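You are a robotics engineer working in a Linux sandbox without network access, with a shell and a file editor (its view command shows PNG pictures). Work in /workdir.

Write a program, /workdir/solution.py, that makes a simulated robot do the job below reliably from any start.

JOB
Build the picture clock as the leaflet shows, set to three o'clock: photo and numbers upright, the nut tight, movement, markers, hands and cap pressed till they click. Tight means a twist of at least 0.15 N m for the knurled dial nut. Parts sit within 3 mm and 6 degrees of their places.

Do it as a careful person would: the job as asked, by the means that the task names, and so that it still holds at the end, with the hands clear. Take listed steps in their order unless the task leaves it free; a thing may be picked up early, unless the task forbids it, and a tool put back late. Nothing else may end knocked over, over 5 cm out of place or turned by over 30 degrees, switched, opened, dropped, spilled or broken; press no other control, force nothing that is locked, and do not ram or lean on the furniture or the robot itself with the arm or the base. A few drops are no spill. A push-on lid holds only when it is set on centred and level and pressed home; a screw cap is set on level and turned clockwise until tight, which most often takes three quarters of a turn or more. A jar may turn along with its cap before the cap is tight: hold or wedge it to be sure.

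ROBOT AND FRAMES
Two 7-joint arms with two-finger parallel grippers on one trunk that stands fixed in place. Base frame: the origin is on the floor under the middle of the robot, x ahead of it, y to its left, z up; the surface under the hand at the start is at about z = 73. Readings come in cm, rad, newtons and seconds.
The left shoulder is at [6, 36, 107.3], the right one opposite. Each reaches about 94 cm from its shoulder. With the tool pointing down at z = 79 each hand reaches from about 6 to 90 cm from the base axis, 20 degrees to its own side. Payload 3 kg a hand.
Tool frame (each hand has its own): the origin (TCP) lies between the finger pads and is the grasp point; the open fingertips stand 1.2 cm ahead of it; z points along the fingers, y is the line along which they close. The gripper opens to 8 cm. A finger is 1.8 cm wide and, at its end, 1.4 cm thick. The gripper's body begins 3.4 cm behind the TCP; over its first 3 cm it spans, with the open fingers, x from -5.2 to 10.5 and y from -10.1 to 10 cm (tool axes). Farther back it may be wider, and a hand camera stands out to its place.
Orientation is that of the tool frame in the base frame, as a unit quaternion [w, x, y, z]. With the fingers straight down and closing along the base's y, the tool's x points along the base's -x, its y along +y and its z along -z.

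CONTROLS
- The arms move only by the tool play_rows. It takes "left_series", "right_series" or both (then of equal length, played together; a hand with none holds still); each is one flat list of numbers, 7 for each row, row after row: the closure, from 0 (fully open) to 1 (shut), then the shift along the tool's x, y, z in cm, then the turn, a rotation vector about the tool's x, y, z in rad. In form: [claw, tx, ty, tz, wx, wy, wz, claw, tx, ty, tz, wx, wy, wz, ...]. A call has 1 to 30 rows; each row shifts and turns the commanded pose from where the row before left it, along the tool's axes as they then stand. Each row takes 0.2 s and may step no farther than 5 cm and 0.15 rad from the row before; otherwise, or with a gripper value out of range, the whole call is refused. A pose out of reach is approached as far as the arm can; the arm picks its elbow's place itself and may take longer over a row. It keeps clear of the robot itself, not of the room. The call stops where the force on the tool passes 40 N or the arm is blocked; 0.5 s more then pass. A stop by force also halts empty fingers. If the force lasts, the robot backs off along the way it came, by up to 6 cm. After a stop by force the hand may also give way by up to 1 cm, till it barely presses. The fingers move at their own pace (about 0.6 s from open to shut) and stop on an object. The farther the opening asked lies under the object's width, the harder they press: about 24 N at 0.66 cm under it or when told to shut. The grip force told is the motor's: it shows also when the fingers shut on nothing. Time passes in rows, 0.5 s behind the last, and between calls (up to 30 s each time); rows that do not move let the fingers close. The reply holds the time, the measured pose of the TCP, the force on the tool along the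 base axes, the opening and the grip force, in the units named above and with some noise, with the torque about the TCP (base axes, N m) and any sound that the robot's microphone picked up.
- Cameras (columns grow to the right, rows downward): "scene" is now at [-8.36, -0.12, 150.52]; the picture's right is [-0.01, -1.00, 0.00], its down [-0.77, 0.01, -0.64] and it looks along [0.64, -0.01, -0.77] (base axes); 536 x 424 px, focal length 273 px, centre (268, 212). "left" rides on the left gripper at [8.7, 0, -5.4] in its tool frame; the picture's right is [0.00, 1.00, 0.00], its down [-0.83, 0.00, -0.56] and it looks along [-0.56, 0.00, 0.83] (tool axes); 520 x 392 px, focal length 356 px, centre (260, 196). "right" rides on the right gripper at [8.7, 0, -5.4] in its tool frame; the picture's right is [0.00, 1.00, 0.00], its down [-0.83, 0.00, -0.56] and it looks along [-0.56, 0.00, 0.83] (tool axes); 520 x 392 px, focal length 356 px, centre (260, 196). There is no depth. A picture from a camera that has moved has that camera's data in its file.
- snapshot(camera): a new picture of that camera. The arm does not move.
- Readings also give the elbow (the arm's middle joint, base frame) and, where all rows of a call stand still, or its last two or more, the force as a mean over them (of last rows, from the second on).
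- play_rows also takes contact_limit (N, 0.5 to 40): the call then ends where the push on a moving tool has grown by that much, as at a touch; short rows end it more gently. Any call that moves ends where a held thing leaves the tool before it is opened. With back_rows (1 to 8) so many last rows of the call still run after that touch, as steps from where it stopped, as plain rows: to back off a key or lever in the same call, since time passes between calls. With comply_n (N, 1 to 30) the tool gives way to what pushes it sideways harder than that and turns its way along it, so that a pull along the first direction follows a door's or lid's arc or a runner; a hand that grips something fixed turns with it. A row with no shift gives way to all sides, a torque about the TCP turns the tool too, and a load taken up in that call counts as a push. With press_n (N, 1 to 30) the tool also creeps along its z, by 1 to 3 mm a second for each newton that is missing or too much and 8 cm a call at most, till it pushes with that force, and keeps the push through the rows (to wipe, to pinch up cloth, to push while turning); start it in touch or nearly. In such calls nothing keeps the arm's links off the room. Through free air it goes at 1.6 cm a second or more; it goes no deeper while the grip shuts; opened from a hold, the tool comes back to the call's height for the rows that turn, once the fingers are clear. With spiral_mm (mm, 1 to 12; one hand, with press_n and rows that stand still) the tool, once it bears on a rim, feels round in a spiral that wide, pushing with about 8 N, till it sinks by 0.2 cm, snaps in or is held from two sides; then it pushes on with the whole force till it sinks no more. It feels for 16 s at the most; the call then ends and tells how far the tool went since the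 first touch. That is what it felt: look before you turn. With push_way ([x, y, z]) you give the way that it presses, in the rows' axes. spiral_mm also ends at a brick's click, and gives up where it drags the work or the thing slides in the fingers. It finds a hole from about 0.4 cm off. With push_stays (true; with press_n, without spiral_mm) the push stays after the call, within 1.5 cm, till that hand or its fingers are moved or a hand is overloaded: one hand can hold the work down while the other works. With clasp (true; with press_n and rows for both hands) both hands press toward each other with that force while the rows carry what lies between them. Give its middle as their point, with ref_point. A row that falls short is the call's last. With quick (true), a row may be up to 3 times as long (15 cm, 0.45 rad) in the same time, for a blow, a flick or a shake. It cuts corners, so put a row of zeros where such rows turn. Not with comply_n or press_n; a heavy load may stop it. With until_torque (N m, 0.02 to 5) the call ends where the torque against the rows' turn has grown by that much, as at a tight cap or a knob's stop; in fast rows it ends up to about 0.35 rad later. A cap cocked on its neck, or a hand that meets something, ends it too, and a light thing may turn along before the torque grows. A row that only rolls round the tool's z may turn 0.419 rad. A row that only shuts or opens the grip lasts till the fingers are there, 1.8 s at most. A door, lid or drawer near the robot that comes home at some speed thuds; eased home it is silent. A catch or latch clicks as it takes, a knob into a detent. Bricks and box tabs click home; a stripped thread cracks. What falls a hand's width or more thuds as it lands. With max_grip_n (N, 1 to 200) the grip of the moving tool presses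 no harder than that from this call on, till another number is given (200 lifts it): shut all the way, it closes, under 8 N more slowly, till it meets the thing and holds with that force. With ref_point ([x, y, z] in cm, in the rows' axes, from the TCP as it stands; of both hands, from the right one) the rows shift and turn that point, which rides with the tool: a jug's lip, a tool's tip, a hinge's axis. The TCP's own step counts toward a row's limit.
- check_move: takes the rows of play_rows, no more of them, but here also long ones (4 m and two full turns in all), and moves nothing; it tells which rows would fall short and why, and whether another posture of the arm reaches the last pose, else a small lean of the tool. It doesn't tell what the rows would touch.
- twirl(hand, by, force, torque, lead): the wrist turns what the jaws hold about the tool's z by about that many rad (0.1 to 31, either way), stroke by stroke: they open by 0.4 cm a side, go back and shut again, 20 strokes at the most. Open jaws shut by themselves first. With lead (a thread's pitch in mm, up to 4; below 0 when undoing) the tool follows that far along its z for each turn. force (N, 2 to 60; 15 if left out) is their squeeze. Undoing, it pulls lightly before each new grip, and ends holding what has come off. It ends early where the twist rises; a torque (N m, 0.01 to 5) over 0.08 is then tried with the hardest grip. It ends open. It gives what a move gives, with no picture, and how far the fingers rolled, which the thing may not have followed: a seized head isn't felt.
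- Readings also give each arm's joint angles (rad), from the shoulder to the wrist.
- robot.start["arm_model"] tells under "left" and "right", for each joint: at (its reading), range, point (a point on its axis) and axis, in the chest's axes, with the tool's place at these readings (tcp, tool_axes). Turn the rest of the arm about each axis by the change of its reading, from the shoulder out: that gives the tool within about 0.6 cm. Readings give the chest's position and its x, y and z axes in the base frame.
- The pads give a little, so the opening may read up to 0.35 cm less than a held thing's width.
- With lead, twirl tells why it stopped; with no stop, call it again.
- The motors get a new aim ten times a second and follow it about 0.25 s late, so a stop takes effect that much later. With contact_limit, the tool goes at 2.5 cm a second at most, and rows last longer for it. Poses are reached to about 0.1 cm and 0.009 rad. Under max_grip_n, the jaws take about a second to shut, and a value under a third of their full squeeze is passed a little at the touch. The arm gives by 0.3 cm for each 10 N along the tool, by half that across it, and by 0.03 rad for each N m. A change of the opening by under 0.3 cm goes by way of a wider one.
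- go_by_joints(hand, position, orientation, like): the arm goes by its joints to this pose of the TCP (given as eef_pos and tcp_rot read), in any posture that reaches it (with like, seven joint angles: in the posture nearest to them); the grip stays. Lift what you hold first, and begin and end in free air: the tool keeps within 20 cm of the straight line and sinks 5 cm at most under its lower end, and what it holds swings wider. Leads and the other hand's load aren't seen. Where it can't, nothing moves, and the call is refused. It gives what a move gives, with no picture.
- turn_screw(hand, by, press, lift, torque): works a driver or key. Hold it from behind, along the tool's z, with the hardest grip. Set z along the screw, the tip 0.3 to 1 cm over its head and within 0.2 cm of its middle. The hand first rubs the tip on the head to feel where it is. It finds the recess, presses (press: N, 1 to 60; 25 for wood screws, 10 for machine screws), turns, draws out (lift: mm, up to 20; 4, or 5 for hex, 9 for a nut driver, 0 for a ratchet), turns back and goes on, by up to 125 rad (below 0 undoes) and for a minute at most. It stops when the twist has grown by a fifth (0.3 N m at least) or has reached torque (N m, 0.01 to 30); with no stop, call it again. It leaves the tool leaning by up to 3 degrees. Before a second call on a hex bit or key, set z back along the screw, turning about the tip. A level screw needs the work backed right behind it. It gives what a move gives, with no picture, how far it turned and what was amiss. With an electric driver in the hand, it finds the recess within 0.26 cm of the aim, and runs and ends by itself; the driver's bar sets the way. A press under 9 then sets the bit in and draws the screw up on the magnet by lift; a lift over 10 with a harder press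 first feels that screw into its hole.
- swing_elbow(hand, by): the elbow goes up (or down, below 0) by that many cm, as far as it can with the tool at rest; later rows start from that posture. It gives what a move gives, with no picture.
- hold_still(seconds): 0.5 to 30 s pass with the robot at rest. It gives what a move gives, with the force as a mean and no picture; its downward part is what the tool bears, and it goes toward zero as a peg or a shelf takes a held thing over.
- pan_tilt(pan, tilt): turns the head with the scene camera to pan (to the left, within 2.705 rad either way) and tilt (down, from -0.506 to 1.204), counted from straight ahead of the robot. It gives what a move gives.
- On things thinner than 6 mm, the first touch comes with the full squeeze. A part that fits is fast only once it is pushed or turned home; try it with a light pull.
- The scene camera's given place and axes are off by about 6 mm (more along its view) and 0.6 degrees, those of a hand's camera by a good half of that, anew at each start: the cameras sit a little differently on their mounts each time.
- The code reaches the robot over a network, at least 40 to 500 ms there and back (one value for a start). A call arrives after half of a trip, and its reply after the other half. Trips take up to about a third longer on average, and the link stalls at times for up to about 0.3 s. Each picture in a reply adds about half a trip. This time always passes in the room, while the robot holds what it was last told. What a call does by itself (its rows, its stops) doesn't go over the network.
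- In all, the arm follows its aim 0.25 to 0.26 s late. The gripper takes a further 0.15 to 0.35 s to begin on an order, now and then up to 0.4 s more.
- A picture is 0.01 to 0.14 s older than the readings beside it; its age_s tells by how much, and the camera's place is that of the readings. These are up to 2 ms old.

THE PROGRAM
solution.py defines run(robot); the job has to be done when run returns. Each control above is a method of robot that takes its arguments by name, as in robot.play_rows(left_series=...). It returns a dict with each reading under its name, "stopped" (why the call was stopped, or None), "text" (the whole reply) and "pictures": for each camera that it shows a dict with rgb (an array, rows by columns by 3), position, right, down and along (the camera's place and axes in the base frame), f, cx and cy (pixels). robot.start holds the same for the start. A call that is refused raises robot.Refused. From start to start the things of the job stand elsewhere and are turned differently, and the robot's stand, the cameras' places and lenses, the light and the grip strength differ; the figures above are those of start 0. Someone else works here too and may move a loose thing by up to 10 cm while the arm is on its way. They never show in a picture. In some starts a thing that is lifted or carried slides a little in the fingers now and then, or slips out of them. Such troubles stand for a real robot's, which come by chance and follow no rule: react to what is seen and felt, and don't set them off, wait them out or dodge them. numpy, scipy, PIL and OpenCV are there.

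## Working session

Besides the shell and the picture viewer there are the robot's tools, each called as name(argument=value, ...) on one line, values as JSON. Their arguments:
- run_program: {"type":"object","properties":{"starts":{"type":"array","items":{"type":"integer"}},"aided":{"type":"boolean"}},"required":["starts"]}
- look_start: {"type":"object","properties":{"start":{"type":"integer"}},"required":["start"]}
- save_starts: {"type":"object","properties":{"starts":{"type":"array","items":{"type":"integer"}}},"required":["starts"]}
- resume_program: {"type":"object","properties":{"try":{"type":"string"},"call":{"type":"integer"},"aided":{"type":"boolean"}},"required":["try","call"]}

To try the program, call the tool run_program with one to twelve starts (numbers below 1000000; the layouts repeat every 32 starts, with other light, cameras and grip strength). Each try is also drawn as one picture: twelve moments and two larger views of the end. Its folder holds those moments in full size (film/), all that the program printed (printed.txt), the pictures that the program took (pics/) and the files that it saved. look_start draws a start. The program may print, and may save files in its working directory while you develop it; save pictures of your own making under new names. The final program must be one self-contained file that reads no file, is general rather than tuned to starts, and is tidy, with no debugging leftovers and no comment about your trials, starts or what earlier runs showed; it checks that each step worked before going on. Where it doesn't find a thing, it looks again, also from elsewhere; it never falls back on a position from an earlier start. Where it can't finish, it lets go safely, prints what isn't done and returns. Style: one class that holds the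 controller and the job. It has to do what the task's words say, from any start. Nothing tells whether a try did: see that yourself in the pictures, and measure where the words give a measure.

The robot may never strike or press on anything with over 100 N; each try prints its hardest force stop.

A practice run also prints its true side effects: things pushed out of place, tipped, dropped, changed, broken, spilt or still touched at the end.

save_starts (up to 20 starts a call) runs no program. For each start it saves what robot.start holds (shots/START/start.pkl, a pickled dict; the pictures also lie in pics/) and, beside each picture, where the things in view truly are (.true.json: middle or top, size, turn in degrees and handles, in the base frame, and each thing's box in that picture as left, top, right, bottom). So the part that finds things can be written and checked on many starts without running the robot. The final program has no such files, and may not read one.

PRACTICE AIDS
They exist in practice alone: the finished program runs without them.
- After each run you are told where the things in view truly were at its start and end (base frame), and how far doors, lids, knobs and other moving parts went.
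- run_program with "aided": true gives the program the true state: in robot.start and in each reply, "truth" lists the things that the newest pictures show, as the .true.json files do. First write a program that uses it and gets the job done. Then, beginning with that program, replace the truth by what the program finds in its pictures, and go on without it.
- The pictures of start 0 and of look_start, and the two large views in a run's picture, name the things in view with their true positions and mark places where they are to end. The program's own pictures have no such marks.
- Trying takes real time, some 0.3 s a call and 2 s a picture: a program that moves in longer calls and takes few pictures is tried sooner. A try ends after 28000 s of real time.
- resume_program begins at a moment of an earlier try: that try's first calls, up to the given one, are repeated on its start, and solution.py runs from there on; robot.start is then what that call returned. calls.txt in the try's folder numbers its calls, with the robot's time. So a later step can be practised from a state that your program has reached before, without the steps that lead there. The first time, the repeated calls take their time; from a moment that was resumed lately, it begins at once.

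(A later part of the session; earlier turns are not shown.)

```bash
cd /workdir; ls; ls dev runs; wc -l dev/[a-e]_*.py; cat dev/a_geometry.py
```

```text
dev
pics
runs
shots
solution.py
start0
v
dev:
a_geometry.py
b_vision.py
base.py
base2.py
base3.py
c_scene.py
cal0.npy
cal0r.npy
d_reach.py
dl.py
e_job.py
fit0.py
fitcase.py
fitparts.py
q1.py
q10.py
q11.py
q2.py
q3.py
q4.py
q5.py
q6.py
q7.py
q8.py
q9.py
t1.py
x_hand.py

runs:
002_start1
004_start0
005_start0
006_start1
007_start0
008_start0
009_start0
009_start1
009_start10
009_start11
009_start17
009_start22
010_start0
011_start0
012_start0
013_start0
014_start0
015_start0
016_start32
016_start33
016_start35
016_start41
016_start42
016_start43
016_start49
016_start54
016_start56
016_start58
016_start59
016_start61
017_start9
  219 dev/a_geometry.py
  227 dev/b_vision.py
  290 dev/c_scene.py
  232 dev/d_reach.py
  505 dev/e_job.py
 1473 total
"""Builds the picture clock as its leaflet shows it, set to three o'clock.

Every part is a small solid model. Parts are found, and followed in the fingers, by laying
the model's edges on the pictures of the hand cameras. Lengths are in cm, angles in rad.
"""
import re
from itertools import product
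from types import SimpleNamespace as Bag

import cv2
import numpy as np
from scipy import ndimage
from scipy.spatial.transform import Rotation

TABLE = 73.0
UP = np.array([0.0, 0.0, 1.0])
QUARTER = np.pi / 2


# ---------------------------------------------------------------- poses (4 x 4 matrices)

def rigid(at=(0, 0, 0), turn=(0, 0, 0)):
    pose = np.eye(4)
    pose[:3, :3] = cv2.Rodrigues(np.array(turn, float))[0]
    pose[:3, 3] = at
    return pose


def yawed(at, yaw):
    return rigid(at, (0, 0, yaw))


def inverse(pose):
    return np.linalg.inv(pose)


def carry(pose, points):
    return np.asarray(points) @ pose[:3, :3].T + pose[:3, 3]


def nudged(pose, step):
    """The pose shifted by step[:3] and turned about its own origin by step[3:], in outer axes."""
    out = rigid(turn=step[3:]) @ pose
    out[:3, 3] = pose[:3, 3] + step[:3]
    return out


def shifted(pose, shift):
    return rigid(shift) @ pose


def turn_between(first, second):
    return Rotation.from_matrix(second[:3, :3] @ first[:3, :3].T).as_rotvec()


def gap(first, second):
    """Level distance between two poses."""
    return float(np.hypot(*(first[:2, 3] - second[:2, 3])))


def heading(pose):
    return float(np.arctan2(pose[1, 0], pose[0, 0]))


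def lean(pose):
    return float(np.arccos(np.clip(pose[2, 2], -1, 1)))


def wrap(angle, period=2 * np.pi):
    return (angle + period / 2) % period - period / 2


def unit(vectors):
    return vectors / np.maximum(np.linalg.norm(vectors, axis=-1, keepdims=True), 1e-9)


def tool_pose(at, yaw, pitch=0.0):
    """Fingers down. At yaw 0 they close along y; pitch swings them away from the camera's side."""
    return yawed(at, yaw) @ rigid(turn=(0, np.pi - pitch, 0))


# ---------------------------------------------------------------- solid models

def ring(radius, x=0.0, y=0.0, count=24):
    angle = (np.arange(count) + 0.5) * 2 * np.pi / count
    return np.c_[x + radius * np.cos(angle), y + radius * np.sin(angle)]


def oblong(x0, x1, y0, y1):
    return np.array([(x0, y0), (x1, y0), (x1, y1), (x0, y1)], float)


def square(half, x=0.0, y=0.0):
    return oblong(x - half, x + half, y - half, y + half)


def solid(outline, levels, paint):
    """A convex body: the outline (anticlockwise), scaled at each (scale, height) of levels."""
    rings = np.array([np.c_[np.multiply(outline, s), np.full(len(outline), z)] for s, z in levels])
    ahead = np.roll(rings, -1, axis=1)
    sides = unit(np.cross(ahead[:-1] - rings[:-1], rings[1:] - rings[:-1]))
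    lid = np.broadcast_to(UP, rings[:1].shape)
    faces = np.concatenate([-lid, sides, lid])
    edges = [(rings, ahead, faces[:-1], faces[1:], True),
             (rings[:-1], rings[1:], np.roll(sides, 1, axis=1), sides, len(outline) < 12)]
    normals = np.vstack([-UP, sides.reshape(-1, 3), UP])
    anchors = np.vstack([rings[0, 0], rings[:-1].reshape(-1, 3), rings[-1, 0]])
    return Bag(edges=edges, paint=paint, corners=rings.reshape(-1, 3),
               planes=(normals, (normals * anchors).sum(1)))


def prism(outline, low, high, paint):
    return solid(outline, [(1, low), (1, high)], paint)


def lathe(levels, paint):
    return solid(ring(1.0), levels, paint)


def mark(outline, height, facing=1):
    """A line on a level face: the rim of a hole, or print."""
    points = np.c_[outline, np.full(len(outline), height)]
    normal = np.broadcast_to(UP * facing, points.shape)
    return Bag(edges=[(points, np.roll(points, -1, axis=0), normal, normal, True)], paint=None, corners=None)


def shape(spacing, *pieces, probe=0.11):
    """Pieces joined into a model that holds points along all of its edges."""
    rows = []
    for piece in pieces:
        for *arrays, sharp in piece.edges:
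            for start, end, one, other in zip(*(np.reshape(a, (-1, 3)) for a in arrays)):
                length = np.linalg.norm(end - start)
                count = max(1, round(length / spacing))
                for share in (np.arange(count) + 0.5) / count:
                    rows.append((start + share * (end - start), (end - start) / length, one, other,
                                 length / count, sharp, PAINTS.index(piece.paint)))
    points, along, one, other, length, sharp, paint = (np.array(column) for column in zip(*rows))
    bodies = [piece for piece in pieces if piece.corners is not None]
    corners = np.vstack([body.corners for body in bodies])
    return Bag(points=points, along=along, one=one, other=other, length=length, sharp=sharp, paint=paint,
               bodies=bodies, corners=corners, middle=(corners.min(0) + corners.max(0)) / 2,
               extent=np.linalg.norm(np.ptp(corners, axis=0)) / 2, probe=probe)


def clock_hand(hole, blade):
    return shape(0.3, prism(ring(0.9), 0, 0.8, "dark"), prism(np.array(blade), 0, 0.15, "dark"),
                 mark(ring(hole, count=12), 0.8), mark(ring(hole, count=12), 0, -1))


PAINTS = ("no wood", "brass", "dark", "blue", None)
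TILE_HOLES = {9: (-7.8, 0), 6: (0, -7.8), 3: (7.8, 0), 12: (0, 7.8)}
STUD_HOLES = [(4.5, 7.8), (7.8, 4.5), (7.8, -4.5), (4.5, -7.8), (-4.5, -7.8), (-7.8, -4.5), (-7.8, 4.5), (-4.5, 7.8)]
RACK_SQUARE_HOLES = [(-8.1, 5.6), (2.7, 0), (8.1, 0), (-2.7, -5.6)]
RACK_ROUND_HOLES = [h for h in product((-8.1, -2.7, 2.7, 8.1), (-5.6, 0, 5.6)) if h not in RACK_SQUARE_HOLES]
POCKET = [(-2.53, -3.63), (2.53, -3.63), (2.53, -2.1), (4.6, -2.1), (4.6, 0.7), (2.53, 0.7), (2.53, 2.23),
          (-2.53, 2.23), (-2.53, 0.7), (-4.6, 0.7), (-4.6, -2.1), (-2.53, -2.1)]
CASE_TOP, CASE_FLOOR, RACK_TOP, RECESS, PIN = 3.6, 2.1, 1.6, 5.63, 0.8

SHAPES = {
    "case": shape(0.6, prism(square(10), 0, CASE_FLOOR, None),
                  *[prism(bar, CASE_FLOOR, CASE_TOP, None) for bar in (
                      oblong(-10, 10, RECESS, 10), oblong(-10, 10, -10, -RECESS),
                      oblong(RECESS, 10, -10, 10), oblong(-10, -RECESS, -10, 10))]),
    "case face": shape(0.5, prism(square(10), 0, CASE_TOP, None), mark(square(RECESS), CASE_TOP),
                       *[mark(square(0.62, *h), CASE_TOP) for h in TILE_HOLES.values()],
                       *[mark(ring(0.41, *h, count=10), CASE_TOP) for h in STUD_HOLES]),
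    "pocket": shape(0.4, prism(square(0.01), 0, 0.01, None), mark(np.array(POCKET), CASE_FLOOR)),
    "rack": shape(0.5, prism(oblong(-10.6, 10.6, -8.2, 8.2), 0, RACK_TOP, None),
                  *[mark(square(0.62, *h), RACK_TOP) for h in RACK_SQUARE_HOLES],
                  *[mark(ring(0.42, *h, count=10), RACK_TOP) for h in RACK_ROUND_HOLES]),
    "movement": shape(0.35, prism(oblong(-2.5, 2.5, -3.6, 2.2), 0, 1.6, "dark"),
                      mark(oblong(-1.83, 1.83, -3.05, -1.8), 1.6), prism(ring(0.6, count=16), 1.6, 4.0, "brass"),
                      prism(ring(0.4, count=12), 4.0, 4.9, None), prism(ring(0.2, count=12), 4.9, 6.3, None)),
    "photo": shape(0.5, prism(square(5.6), 0, 0.4, "no wood"), prism(ring(1.68), 0.4, 1.4, None),
                   mark(ring(0.66, count=12), 1.4), probe=0.6),
    "nut": shape(0.3, lathe([(1.3, 0), (1.3, 0.76)], "brass"),
                 mark(ring(0.65, count=16), 0.76), mark(ring(0.65, count=16), 0, -1)),
    "tile": shape(0.25, prism(square(1.3), PIN, 1.7, "dark"), prism(square(0.6), 0, PIN, "dark")),
    "stud": shape(0.2, lathe([(0.8, PIN), (0.8, 1.6), (0.7, 1.7)], "brass"),
                  prism(ring(0.39, count=12), 0, PIN, "brass")),
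    "hour": clock_hand(0.44, [(0.8, -0.28), (2.65, -0.58), (4.2, -0.08), (4.2, 0.08), (2.65, 0.58), (0.8, 0.28)]),
    "minute": clock_hand(0.24, [(0.28, 0.8), (0.4, 3.8), (0.08, 6.2), (-0.08, 6.2), (-0.4, 3.8), (-0.28, 0.8)]),
    "cap": shape(0.2, lathe([(0.81, 0), (0.81, 0.8), (0.46, 1.1)], "brass"), mark(ring(0.24, count=8), 0, -1)),
    "hanger": shape(0.5, prism(oblong(-1.5, 1.5, 10, 12.7), 0, 0.6, None)),
}


def turns(count, period=2 * np.pi):
    return np.arange(count) * period / count


def traits(paint, widths, hub, rests, roam=0.5, twins=()):
    """How to know a part: the paint and half widths of its blob, the middle of its thickest piece, the
    (tilt, yaws) it can rest in, how far the blob may lie from that middle, and turns that look alike."""
    return Bag(paint=paint, widths=widths, hub=np.array(hub, float), rests=rests, roam=roam, twins=twins)


KINDS = {
    "movement": traits("dark", (1.0, 4), (0, -0.7, 0.8), [(0, turns(12, np.pi))], 1.5, (QUARTER, np.pi, QUARTER)),
    "photo": traits("blue", (1.0, 7), (0, 0, 0.4), [(0, turns(12, QUARTER))], 5.0),
    "nut": traits("brass", (0.3, 1.9), (0, 0, 0.4), [(0, [0]), (QUARTER, turns(6, np.pi))]),
    "tile": traits("dark", (0.5, 2.3), (0, 0, 1.25), [
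        (0, turns(6, QUARTER)), (np.pi, turns(6, QUARTER)), (0.85, turns(16)), (QUARTER, turns(16))]),
    "stud": traits("brass", (0.3, 1.5), (0, 0, 1.25), [(0, [0]), (np.pi, [0]), (1.1, turns(12)), (QUARTER, turns(12))]),
    "hour": traits("dark", (0.5, 1.5), (0, 0, 0.4), [(0, turns(24))]),
    "minute": traits("dark", (0.5, 1.5), (0, 0, 0.4), [(0, turns(36))]),
    "cap": traits("brass", (0.3, 1.5), (0, 0, 0.5), [(0, [0]), (np.pi, [0]), (QUARTER, turns(8))]),
}
SIX = [(0.3, 0.62), (0.05, 0.72), (-0.22, 0.56), (-0.34, 0.12), (-0.26, -0.28), (0, -0.44), (0.26, -0.32),
       (0.35, -0.04), (0.24, 0.2), (0, 0.27), (-0.3, 0.08)]
NUMERALS = {
    6: [SIX],
    9: [[(-x, 0.28 - y) for x, y in SIX]],
    3: [[(-0.32, 0.52), (0, 0.72), (0.3, 0.55), (0.26, 0.26), (-0.05, 0.15), (0.28, 0.04), (0.34, -0.22), (0, -0.44), (-0.34, -0.24)]],
    12: [[(-0.78, 0.5), (-0.46, 0.72), (-0.46, -0.44)], [(-0.78, -0.44), (-0.16, -0.44)],
         [(0.18, 0.5), (0.48, 0.72), (0.78, 0.52), (0.68, 0.2), (0.18, -0.3), (0.18, -0.44), (0.8, -0.44)]],
}
LEAFLET_LEAN = 0.33
```

```bash
cd /workdir; cat dev/b_vision.py
```

```text
# ---------------------------------------------------------------- pictures

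MOUNT = rigid((8.64, 0, -5.37)) @ rigid(turn=(0, -0.597, 0)) @ rigid(turn=(0, 0, QUARTER))
FLAT = (1.0, 1.0, 0, 0, 0, 0.3)


def finger_outlines(width):
    """For each finger, corners that span its pad and its shank, in the tool's frame."""
    pad = list(product((-0.9, 0.9), (0, 1.4), (-0.7, 1.2)))
    shank = list(product((-1.05, 1.05), (0.7, 1.5), (-0.7,))) + list(product((-1.1, 1.1), (1.4, 2.8), (-2.6,)))
    return [(np.array(part) + (0, width / 2, 0)) * (1, side, 1) for side in (1, -1) for part in (pad, shank)]


def ramp(values, low, high):
    return np.clip((values - low) / (high - low), 0, 1)


def hues(rgb):
    """Red over green and green over blue, as logarithms."""
    return np.log(np.float32(rgb) + 8) @ np.float32([[1, 0], [-1, 1], [0, -1]])


def wood_hue(pictures):
    """The colour that most of a camera's pictures of the table show."""
    seen = np.vstack([hues(cv2.blur(picture["rgb"], (5, 5))[:280:6, ::6]).reshape(-1, 2) for picture in pictures])
    warm = seen[(seen.sum(1) > np.percentile(seen.sum(1), 45)) & (seen.sum(1) < np.percentile(seen.sum(1), 95))]
    return np.median(warm, 0)


def paint_map(smooth, wood):
    """How much each pixel looks like each of the PAINTS."""
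    red, green = np.moveaxis(hues(smooth) - wood, 2, 0)
    timber = ramp(cv2.GaussianBlur(2.2 * red - green, (0, 0), 1.0), -0.1, -0.06)
    small = cv2.resize(smooth[..., 0], None, fx=0.25, fy=0.25, interpolation=cv2.INTER_AREA)
    around = cv2.morphologyEx(cv2.medianBlur(np.uint8(small), 11), cv2.MORPH_CLOSE, np.ones((27, 27), np.uint8))
    if timber.mean() > 0.15:
        around = np.minimum(around, np.percentile(smooth[..., 0][timber > 0.5], 80))
    shade = np.log((cv2.resize(np.float32(around), smooth.shape[1::-1]) + 8) / (smooth[..., 0] + 8))
    blue = ramp(-red, 0.28, 0.4) * ramp(-green, 0.1, 0.25)
    brass = ramp(green - 1.2 * red, 0.07, 0.25) * ramp(red, -0.2, -0.1)
    dark = ramp(shade, 0.2, 0.65) * ramp(-red - green, 0.05, 0.25) * (1 - blue)
    return np.uint8(255 * np.dstack([1 - timber * (1 - dark), brass, dark, blue]))


def make_view(picture, hand, width, camera):
    """A hand camera's picture with its edge and colour maps. camera: its mount's error and its colour of wood."""
    told = np.eye(4)
    told[:3, :3] = Rotation.from_matrix(np.array([picture[k] for k in ("right", "down", "along")]).T).as_matrix()
    told[:3, 3] = picture["position"]
    rgb = np.ascontiguousarray(picture["rgb"])
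    smooth = cv2.GaussianBlur(np.float32(rgb), (0, 0), 0.8)
    mixed = smooth @ np.float32([[0.33, 0.8, 0.4], [0.45, -0.8, 0.6], [0.22, 0, -1.0]])
    level = cv2.GaussianBlur(mixed[..., 0], (0, 0), 2.0)[..., None] + 25
    dx, dy = (np.int16(cv2.Sobel(mixed, -1, k, 1 - k, scale=1250) / level) for k in (1, 0))
    view = Bag(hand=hand, width=width, wood=camera.wood, rgb=rgb, told=told, tool=told @ inverse(MOUNT), f=picture["f"], dx=dx, dy=dy,
               centre=np.array([picture["cx"], picture["cy"]]) - 0.5, paint=paint_map(smooth, camera.wood))
    aim_view(view, camera.fault)
    return view


def aim_view(view, fault):
    """Sets the camera's true pose and marks the pixels that the fingers leave free."""
    view.pose = view.told @ fault
    view.eye = view.pose[:3, 3]
    free = np.zeros(view.rgb.shape[:2], np.uint8)
    free[2:-2, 2:-2] = 1
    for corners in finger_outlines(view.width):
        fill_hull(free, project(view, carry(view.tool, corners)), 0)
    view.free = cv2.erode(free, np.ones((5, 5), np.uint8))


def fill_hull(image, pixels, value):
    cv2.fillConvexPoly(image, cv2.convexHull(np.int32(np.round(np.multiply(pixels, 16)))), value, shift=4)


def project(view, points, pose=None):
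    pose = view.pose if pose is None else pose
    local = (points - pose[:3, 3]) @ pose[:3, :3]
    return local[..., :2] / np.maximum(local[..., 2:], 0.5) * view.f + view.centre


def sample(image, pixels):
    """The image's values at these pixels (any leading shape), zero outside."""
    flat = np.float32(pixels).reshape(-1, pixels.shape[-2], 2)
    values = cv2.remap(image, flat, None, cv2.INTER_LINEAR)
    return np.float32(values.reshape(pixels.shape[:-1] + image.shape[2:]))


def magnification(view, point):
    """Pixels for one cm at that point."""
    return view.f / max((point - view.eye) @ view.pose[:3, 2], 1.0)


def hidden(points, eye, things):
    """Which of the points the things, given as (shape, pose), hide from the eye."""
    out = np.zeros(len(points), bool)
    for model, pose in things:
        back = inverse(pose)
        start = carry(back, points)
        ray = unit(carry(back, eye) - start)
        if np.linalg.norm(np.cross(model.middle - start, ray), axis=1).min() > model.extent:
            continue
        for normals, offsets in (body.planes for body in model.bodies):
            slope = ray @ normals.T
            way = (offsets - 0.01 - start @ normals.T) / np.where(np.abs(slope) < 1e-9, 1e-9, slope)
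            leaves = np.where(slope > -1e-9, way, np.inf).min(1)
            out |= leaves > np.maximum(np.where(slope <= -1e-9, way, -np.inf).max(1), 0) + 0.01
    return out


def visible(view, points, blockers=()):
    seen = sample(view.free, project(view, points)) > 0
    if seen.any():
        seen[seen] = ~hidden(points[seen], view.eye, blockers)
    return seen


def trace(view, model, pose, blockers=()):
    """The model's edge points that the view shows, with their pixels and outward normals."""
    sight = unit(carry(inverse(pose), view.eye) - model.points)
    one, other = (sight * model.one).sum(1), (sight * model.other).sum(1)
    rim = (one > 0) != (other > 0)
    keep = np.flatnonzero(rim | model.sharp & (np.minimum(one, other) > 0.12))
    itself = [(model, pose)] if len(model.bodies) > 1 else []
    if len(keep):
        keep = keep[visible(view, carry(pose, model.points[keep]), itself + list(blockers))]
    world = carry(pose, model.points[keep])
    pixels = project(view, world)
    tangent = (project(view, world + 0.01 * model.along[keep] @ pose[:3, :3].T) - pixels) * 100
    outward = project(view, world + 0.01 * (model.one + model.other)[keep] @ pose[:3, :3].T) - pixels
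    normal = unit(tangent[:, ::-1] * (1, -1))
    normal *= np.where((normal * outward).sum(1) < 0, -1, 1)[:, None]
    return Bag(view=view, points=model.points[keep], pixels=pixels, normal=normal, rim=rim[keep],
               paint=model.paint[keep], length=model.length[keep] * np.linalg.norm(tangent, axis=1),
               scale=magnification(view, carry(pose, model.middle)))


def traces(views, model, pose, blockers=()):
    return [edges for edges in (trace(view, model, pose, blockers) for view in views) if len(edges.points) > 3]


def edge_strength(view, pixels, normal):
    """How sharply the colour changes across the normal."""
    change = sample(view.dx, pixels) * normal[..., :1] + sample(view.dy, pixels) * normal[..., 1:]
    return np.sqrt(np.einsum("...i,...i", change, change)) / 1e4


def match(edges, reach):
    """Looks reach cm along each normal for the picture's edge; adds its pixel and a weight."""
    edges.reach = max(1.5, round(2 * reach * edges.scale) / 2)
    steps = np.arange(-edges.reach - 0.5, edges.reach + 0.6, 0.5)
    pixels = edges.pixels[:, None] + edges.normal[:, None] * steps[:, None]
    strength = edge_strength(edges.view, pixels, edges.normal[:, None])
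    peak = (strength[:, 1:-1] >= strength[:, :-2]) & (strength[:, 1:-1] > strength[:, 2:])
    merit = peak * np.sqrt(strength[:, 1:-1]) * np.exp(-0.5 * (steps[1:-1] / edges.reach) ** 2)
    best, row = merit.argmax(1) + 1, np.arange(len(pixels))
    before, top, after = (strength[row, best + k] for k in (-1, 0, 1))
    edges.offset = steps[best] + 0.25 * np.clip((before - after) / np.minimum(before - 2 * top + after, -1e-6), -1, 1)
    edges.found = edges.pixels + edges.normal * edges.offset[:, None]
    edges.clear = peak.any(1) * np.clip(top / 0.045, 0, 1)
    edges.length = edges.length * np.where(edges.rim | (edges.paint != PAINTS.index("brass")), 1.0, 0.3)
    edges.weight = edges.clear ** 2 * np.clip(edges.length / 4, 0, 1)
    return edges


def misfit(edges, pose, camera=None):
    return ((project(edges.view, carry(pose, edges.points), camera) - edges.found) * edges.normal).sum(1)


def descend(errors, matched, start, spread):
    """Robust least squares on errors(x) in pixels; spread is how far each x is expected from zero."""
    weight = np.concatenate([edges.weight for edges in matched])
    tolerance = np.concatenate([np.full(len(edges.weight), edges.reach / 3) for edges in matched])
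    x, free = start.copy(), np.flatnonzero(spread)
    now = errors(x)
    slope = np.array([(errors(x + 1e-4 * np.eye(len(x))[k]) - now) / 1e-4 for k in free]).T
    step = np.zeros(len(free))
    for _ in range(5):
        trust = weight / (1 + ((now + slope @ step) / tolerance) ** 2)
        step = -np.linalg.solve(slope.T * trust @ slope + np.diag(spread[free] ** -2.0),
                                slope.T * trust @ now + x[free] / spread[free] ** 2)
    x[free] += step
    return x


def refine(views, model, pose, spread=FLAT, reaches=(0.3, 0.2, 0.1, 0.05), blockers=(), frame=None):
    """Moves the pose, in the axes of frame or else the base's, till the model's edges lie on those of the views."""
    frame = yawed(carry(pose, model.middle), 0) if frame is None else frame
    local, x = inverse(frame) @ pose, np.zeros(6)

    def moved(y):
        return frame @ rigid(y[:3], y[3:]) @ local

    for reach in reaches:
        matched = [match(edges, reach) for edges in traces(views, model, moved(x), blockers)]
        if matched:
            x = descend(lambda y: np.concatenate([misfit(edges, moved(y)) for edges in matched]),
                        matched, x, np.array(spread, float))
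    return moved(x)


def agreement(views, model, pose, blockers=()):
    """The share of the model's visible edges that the views bear out."""
    good, total = 0.0, 20.0
    for edges in traces(views, model, pose, blockers):
        match(edges, 0.08)
        good += edges.length @ (edges.clear * np.exp(-(edges.offset / max(0.9, 0.05 * edges.scale)) ** 2))
        total += edges.length.sum()
    return good / total


def contrast(views, model, pose, shifts=((0, 0, 0),), blockers=()):
    """For each shift of the pose, how much more of the model's paint lies inside its outline than outside."""
    good, total = np.zeros(len(shifts)), 20.0
    middle = carry(pose, model.middle)
    for edges in traces(views, model, pose, blockers):
        rim = np.flatnonzero(edges.rim & (edges.paint < PAINTS.index(None)))
        if len(rim):
            moves = project(edges.view, middle + shifts) - project(edges.view, middle)
            across = edges.normal[rim] * max(1.3, model.probe * edges.scale)
            inside, outside = (sample(edges.view.paint, edges.pixels[rim] + side * across + moves[:, None])
                               [:, np.arange(len(rim)), edges.paint[rim]] for side in (-1, 1))
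            good += (inside - outside) @ edges.length[rim] / 255
            total += edges.length[rim].sum()
    return good / total
```

```bash
cd /workdir; cat dev/c_scene.py
```

```text
# ---------------------------------------------------------------- the table, mapped from above

CELL, CORNER, CELLS = 0.2, np.array([24.0, -80.0]), (400, 740)
PLACES = np.float32(CORNER + CELL * np.moveaxis(np.indices(CELLS), 0, -1))


def map_pixels(points):
    """Column and row of base points on the map."""
    return ((np.asarray(points)[..., :2] - CORNER) / CELL)[..., ::-1]


def map_cells(points):
    column, row = np.moveaxis(np.int32(map_pixels(points) + 0.5), -1, 0)
    return np.clip(row, 0, CELLS[0] - 1), np.clip(column, 0, CELLS[1] - 1)


def map_place(cell):
    return CORNER + CELL * np.asarray(cell)


def away_from(place):
    """Each cell's distance from the place."""
    return np.linalg.norm(PLACES - np.float32(place[:2]), axis=-1)


def blurred(image, width):
    return cv2.GaussianBlur(np.float32(image), (0, 0), width / CELL)


def distance_to(mask):
    return CELL * cv2.distanceTransform(np.uint8(~mask), cv2.DIST_L2, cv2.DIST_MASK_PRECISE)


def from_above(view, image, height):
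    """The image as it falls on a level plane that high over the table."""
    plane = np.array([[0, CELL, CORNER[0]], [CELL, 0, CORNER[1]], [0, 0, TABLE + height]])
    plane[:, 2] -= view.eye
    lens = np.array([[view.f, 0, view.centre[0]], [0, view.f, view.centre[1]], [0, 0, 1]])
    return cv2.warpPerspective(image, lens @ view.pose[:3, :3].T @ plane, CELLS[::-1],
                               flags=cv2.INTER_LINEAR | cv2.WARP_INVERSE_MAP)


def votes(views, images, height, blockers=()):
    """The mean of the views' images on a level plane, and how many views see each cell."""
    total, count = 0, np.zeros(CELLS, np.uint16)
    for view, image in zip(views, images):
        seen = from_above(view, view.free, height)
        for corners in (carry(pose, body.corners) for model, pose in blockers for body in model.bodies):
            above = np.maximum(corners[:, 2:] - TABLE - height, 0)
            if above.any():
                throw = above / np.maximum(view.eye[2] - corners[:, 2:], 1)
                fill_hull(seen, map_pixels(corners + (corners - view.eye) * throw), 0)
        laid = from_above(view, image, height)
        total = total + np.uint16(cv2.bitwise_and(laid, laid, mask=seen)).reshape(CELLS + (-1,))
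        count += seen
    return np.float32(total) / np.float32(255 * np.maximum(count, 1))[..., None], count


def relief(things):
    """The height over the table of the things, given as (shape, pose), for each cell."""
    heights = np.zeros(CELLS, np.float32)
    bodies = [carry(pose, body.corners) for model, pose in things for body in model.bodies]
    for corners in sorted(bodies, key=lambda corners: corners[:, 2].max()):
        fill_hull(heights, map_pixels(corners), corners[:, 2].max() - TABLE)
    return heights


def find_board(views, holes, height, period):
    """The pose of the case or the rack, from the pattern of its holes."""
    greys = [np.log(np.float32(cv2.blur(view.rgb[..., 1], (3, 3))) + 10) for view in views]
    spots = [np.uint8(255 * ramp(cv2.morphologyEx(g, cv2.MORPH_BLACKHAT, np.ones((21, 21))), 0.1, 0.6)) for g in greys]
    mean, count = votes(views, spots, height)
    mean = mean[..., 0] * (count > 1)
    spot = np.clip(blurred(mean, 0.35) - blurred(mean, 1.0), -0.05, 0.1)
    tries = []
    for yaw in np.arange(0, period, 0.035):
        offsets = np.int32(np.round(carry(yawed((0, 0, 0), yaw), np.c_[holes, np.zeros(len(holes))])[:, :2] / CELL))
        total = sum(np.roll(spot, -offset, (0, 1)) for offset in offsets)
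        tries.append((total.max(), yawed((*map_place(np.unravel_index(total.argmax(), CELLS)), TABLE), yaw)))
    return max(tries, key=lambda found: found[0])[1]


def calibrate(views, boards, cameras):
    """Fits the boards, given as (shape, pose), and the errors of both cameras' mounts to all views at once."""
    spread = np.array([0.3, 0.3, 0.3, 0.01, 0.01, 0.01] * len(cameras) + list(FLAT) * len(boards))
    x = np.zeros(len(spread))

    def unpack(y):
        steps = y.reshape(-1, 6)
        return ({hand: rigid(step[:3], step[3:]) for hand, step in zip(cameras, steps)},
                [(model, nudged(pose, step)) for (model, pose), step in zip(boards, steps[len(cameras):])])

    def errors(y):
        faults, placed = unpack(y)
        return np.concatenate([misfit(edges, placed[k][1], edges.view.told @ faults[edges.view.hand])
                               for k, edges in matched])

    for reach in (0.8, 0.6, 0.4, 0.25, 0.15, 0.1):
        placed = unpack(x)[1]
        matched = [(k, match(edges, reach)) for k, (model, pose) in enumerate(placed)
                   for edges in traces(views, model, pose, placed[:k] + placed[k + 1:])]
        x = descend(errors, [edges for _, edges in matched], x, spread)
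        for hand, fault in unpack(x)[0].items():
            cameras[hand].fault = fault
        for view in views:
            aim_view(view, cameras[view.hand].fault)
    return [pose for _, pose in unpack(x)[1]]


def upright_case(views, pose):
    """Of the case's four quarter turns, the one whose pocket lies where the views show it."""
    turns = [pose @ yawed((0, 0, 0), k * QUARTER) for k in range(4)]
    return max(turns, key=lambda turn: agreement(views, SHAPES["pocket"], turn, [(SHAPES["case"], turn)]))


def find_walls(views, boards):
    """The heights of walls and leaning leaflets: wide areas without bare wood, other than the photo."""
    shares, count = votes(views, [view.paint for view in views], 0.1, boards)
    covered = (blurred(shares[..., 0], 0.3) > 0.55) & (relief(boards) == 0)
    cores, total = ndimage.label(distance_to(~covered) > 3.0)
    wide = (ndimage.sum_labels(cores > 0, cores, range(total + 1)) * CELL ** 2 > 45)[cores]
    walls = cv2.morphologyEx(np.uint8(covered & (distance_to(wide) < 4.5)), cv2.MORPH_OPEN, np.ones((7, 7))) > 0
    behind_foot = PLACES[..., 0] - np.maximum.accumulate(np.where(walls, 0, PLACES[..., 0]))
    heights = np.float32(walls * np.minimum(1 + behind_foot / LEAFLET_LEAN, 28))
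    greys = [np.uint8(255 * ramp(-(hues(view.rgb) - view.wood).sum(2), 0.08, 0.2)) for view in views]
    near = (np.abs(PLACES[..., 0] - 55) < 20) & (PLACES[..., 1] < -45) & (count > 0)
    side_wall = (votes(views, greys, 0.1, boards)[0][..., 0] * near).sum(0) > np.maximum(0.75 * near.sum(0), 65)
    heights[:, np.maximum.accumulate(side_wall[::-1])[::-1]] = 45
    heights[PLACES[..., 0] > 99] = 45
    return heights


def find_obstacles(views, boards, parts, walls):
    """Heights of all that has no model: columns through which no view shows bare wood."""
    images = [np.ascontiguousarray(view.paint[..., 0]) for view in views]
    heights, column = np.zeros(CELLS, np.float32), np.ones(CELLS, bool)
    for height in np.arange(0.2, 13, 1.0):
        shares, count = votes(views, images, height, boards)
        column &= (shares[..., 0] > 0.65) | (count == 0) & (height > 1)
        heights[column] = height + 1.0
    known = (distance_to((walls > 0) | (relief(boards[:1]) > 0)) < 3.0) | (relief(boards) > 0)
    known |= distance_to(relief([solid_of(part) for part in parts]) > 0) < np.where(heights < 7, 1.2, 0.6)
    heights = cv2.morphologyEx(np.float32(heights * ~known), cv2.MORPH_OPEN, np.ones((7, 7), np.uint8))
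    return np.maximum(heights, walls)


# ---------------------------------------------------------------- loose parts

def solid_of(part):
    return SHAPES[part.kind], part.pose


def hub_of(part):
    return carry(part.pose, KINDS[part.kind].hub)


def resting(kind, tilt, yaw, place, floor):
    """The pose of a part that lies on the floor with its hub over the place."""
    pose = rigid(turn=(0, 0, yaw)) @ rigid(turn=(0, tilt, 0))
    pose[:2, 3] = place[:2] - carry(pose, KINDS[kind].hub)[:2]
    pose[2, 3] = floor - carry(pose, SHAPES[kind].corners)[:, 2].min()
    return pose


def find_blobs(views, floors, blockers):
    """For each paint, the cells that it covers on floors of the given heights."""
    best = np.zeros(CELLS + (4,), np.float32)
    for floor in np.unique(floors):
        near = (distance_to(floors == floor) < 0.6)[..., None]
        for height in (0.4, 1.25):
            best = np.maximum(best, near * votes(views, [view.paint for view in views], floor + height, blockers)[0])
    return {paint: ndimage.binary_fill_holes(blurred(best[..., PAINTS.index(paint)], 0.15) > 0.35)
            for paint in ("blue", "dark", "brass")}


def best_views(views, point, blockers, most):
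    """The views that show this point largest."""
    probes = point + np.c_[ring(0.8, count=4), np.zeros(4)]
    shown = [view for view in views if visible(view, probes, blockers).sum() > 1]
    return sorted(shown, key=lambda view: -magnification(view, point))[:most]


def merit(views, kind, pose, blockers=()):
    model = SHAPES[kind]
    return (agreement(views, model, pose, blockers) + contrast(views, model, pose, blockers=blockers)[0]) / 2


def guesses(views, kinds, spot):
    """For each part and way of lying that could give the blob: (contrast, kind, pose)."""
    for kind in kinds:
        known = KINDS[kind]
        if known.paint == spot.paint and known.widths[0] < spot.width < known.widths[1]:
            steps = np.linspace(-known.roam, known.roam, 7 if known.roam < 1 else 17)
            shifts = np.array(list(product(steps, steps, [0])))
            ways = [(tilt, yaws, spot.floor) for tilt, yaws in known.rests]
            if spot.in_socket and kind in ("tile", "stud"):
                ways.append((*known.rests[0], spot.floor - PIN))
            for tilt, yaws, level in ways:
                poses = [resting(kind, tilt, yaw, spot.place, level) for yaw in yaws]
                scores = np.array([contrast(views, SHAPES[kind], pose, shifts) for pose in poses])
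                turn, shift = np.unravel_index(scores.argmax(), scores.shape)
                yield scores.max(), kind, shifted(poses[turn], shifts[shift])


def identify(views, kinds, spot, blockers):
    """The part that explains a blob best, or None."""
    views = best_views(views, np.r_[spot.place, spot.floor + 1.0], blockers, 6)
    parts = []
    for score, kind, pose in sorted(guesses(views[:3], kinds, spot), key=lambda guess: -guess[0])[:5]:
        if score > 0.2:
            model, hub = SHAPES[kind], rigid(KINDS[kind].hub)
            pose = refine(views, model, pose, reaches=(0.5, 0.3, 0.2, 0.1, 0.05)[KINDS[kind].roam < 1:], blockers=blockers)
            for turn in KINDS[kind].twins:
                twin = refine(views, model, pose @ hub @ yawed((0, 0, 0), turn) @ inverse(hub), blockers=blockers)
                pose = max(pose, twin, key=lambda one: agreement(views, model, one, blockers))
            parts.append(Bag(kind=kind, pose=pose, merit=merit(views, kind, pose, blockers), width=spot.width,
                             number=None, inspected=False, layings=0))
    return max(parts, key=lambda part: part.merit, default=None)


def spot_at(place, paint, width, floors, sockets):
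    return Bag(place=place[:2], paint=paint, width=width, floor=TABLE + floors[map_cells(place)],
               in_socket=np.linalg.norm(sockets - place[:2], axis=1).min() < 0.9)


def find_parts(views, kinds, boards, sockets, wanted, known):
    """The loose parts of these kinds that the views show in the wanted cells, other than the known things."""
    floors, parts = relief(boards), []
    for paint, blob in find_blobs(views, floors, boards).items():
        untried = np.uint8(wanted)
        while any(KINDS[kind].paint == paint for kind in kinds):
            taken = distance_to(relief(known + [solid_of(part) for part in parts]) > 0) < 0.3
            depth = blurred(distance_to(taken | ~blob), 0.2) * untried
            cell = np.unravel_index(depth.argmax(), CELLS)
            spot = spot_at(map_place(cell), paint, float(depth[cell]), floors, sockets)
            if spot.width < (0.3 if paint == "brass" else 0.5):
                break
            cv2.circle(untried, (int(cell[1]), int(cell[0])), round(1.5 * spot.width / CELL), 0, -1)
            if not (spot.in_socket and paint == "dark" and spot.width < 0.8):
                part = identify(views, kinds, spot, boards)
                if part and part.merit > 0.36 and not taken[map_cells(hub_of(part))]:
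                    read_face(views, part, boards)
                    parts.append(part)
    return parts


def track(views, part, blockers):
    """The pose, near the part's last one, that the views bear out best."""
    model = SHAPES[part.kind]
    shifts = np.array(list(product(np.linspace(-0.6, 0.6, 9), np.linspace(-0.6, 0.6, 9), [0])))
    scores = contrast(views, model, part.pose, shifts, blockers) - 0.1 * np.linalg.norm(shifts, axis=1)
    poses = [refine(views, model, start, blockers=blockers) for start in (part.pose, shifted(part.pose, shifts[scores.argmax()]))]
    return max(poses, key=lambda pose: merit(views, part.kind, pose, blockers))


def face_print(views, pose, half, height, blockers=()):
    """What the views show on a square of the part's upper face, its +y at the top; None if they don't show it."""
    steps = np.linspace(-half, half, 33)
    points = carry(pose, np.dstack([*np.meshgrid(steps, -steps), np.full((33, 33), height)]))
    patches = [sample(view.rgb, project(view, points)) for view in best_views(views, points[16, 16], blockers, 4)
               if unit(view.eye - points[16, 16]) @ pose[:3, 2] > 0.45
               and visible(view, points[::8, ::8].reshape(-1, 3), blockers).all()]
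    return np.median(patches[:3], 0) if patches else None


def numeral(number):
    """The look of a tile's underlined number, with a margin for shifts."""
    image = np.zeros((39 * 4, 39 * 4), np.uint8)
    for stroke in NUMERALS[number] + [[(-0.52, -0.85), (0.52, -0.85)]]:
        cv2.polylines(image, [np.int32(np.multiply(stroke, (58, -58)) + 78)], False, 255, 13, cv2.LINE_AA)
    return cv2.GaussianBlur(np.float32(cv2.resize(image, (39, 39), interpolation=cv2.INTER_AREA)), (0, 0), 0.9)


def read_face(views, part, blockers):
    """Reads a tile's number or the photo (number 0) and turns the part's pose so that the print is upright in it."""
    if part.kind not in ("tile", "photo"):
        return
    patch = face_print(views, part.pose, *((1.1, 1.7) if part.kind == "tile" else (4.4, 0.4)), blockers)
    if patch is None:
        return
    faces = [np.rot90(patch[..., 0], -turn).copy() for turn in range(4)]
    if part.kind == "tile":
        score, number, turn = max((cv2.matchTemplate(numeral(number), face, cv2.TM_CCOEFF_NORMED).max() - 0.7, number, turn)
                                  for number in NUMERALS for turn, face in enumerate(faces))
    else:
        score, number, turn = max((np.log(face[:10].mean() / face[-10:].mean()) - 0.15, 0, turn) for turn, face in enumerate(faces))
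    if score > 0:
        part.number, part.pose = number, part.pose @ yawed((0, 0, 0), turn * QUARTER)
```

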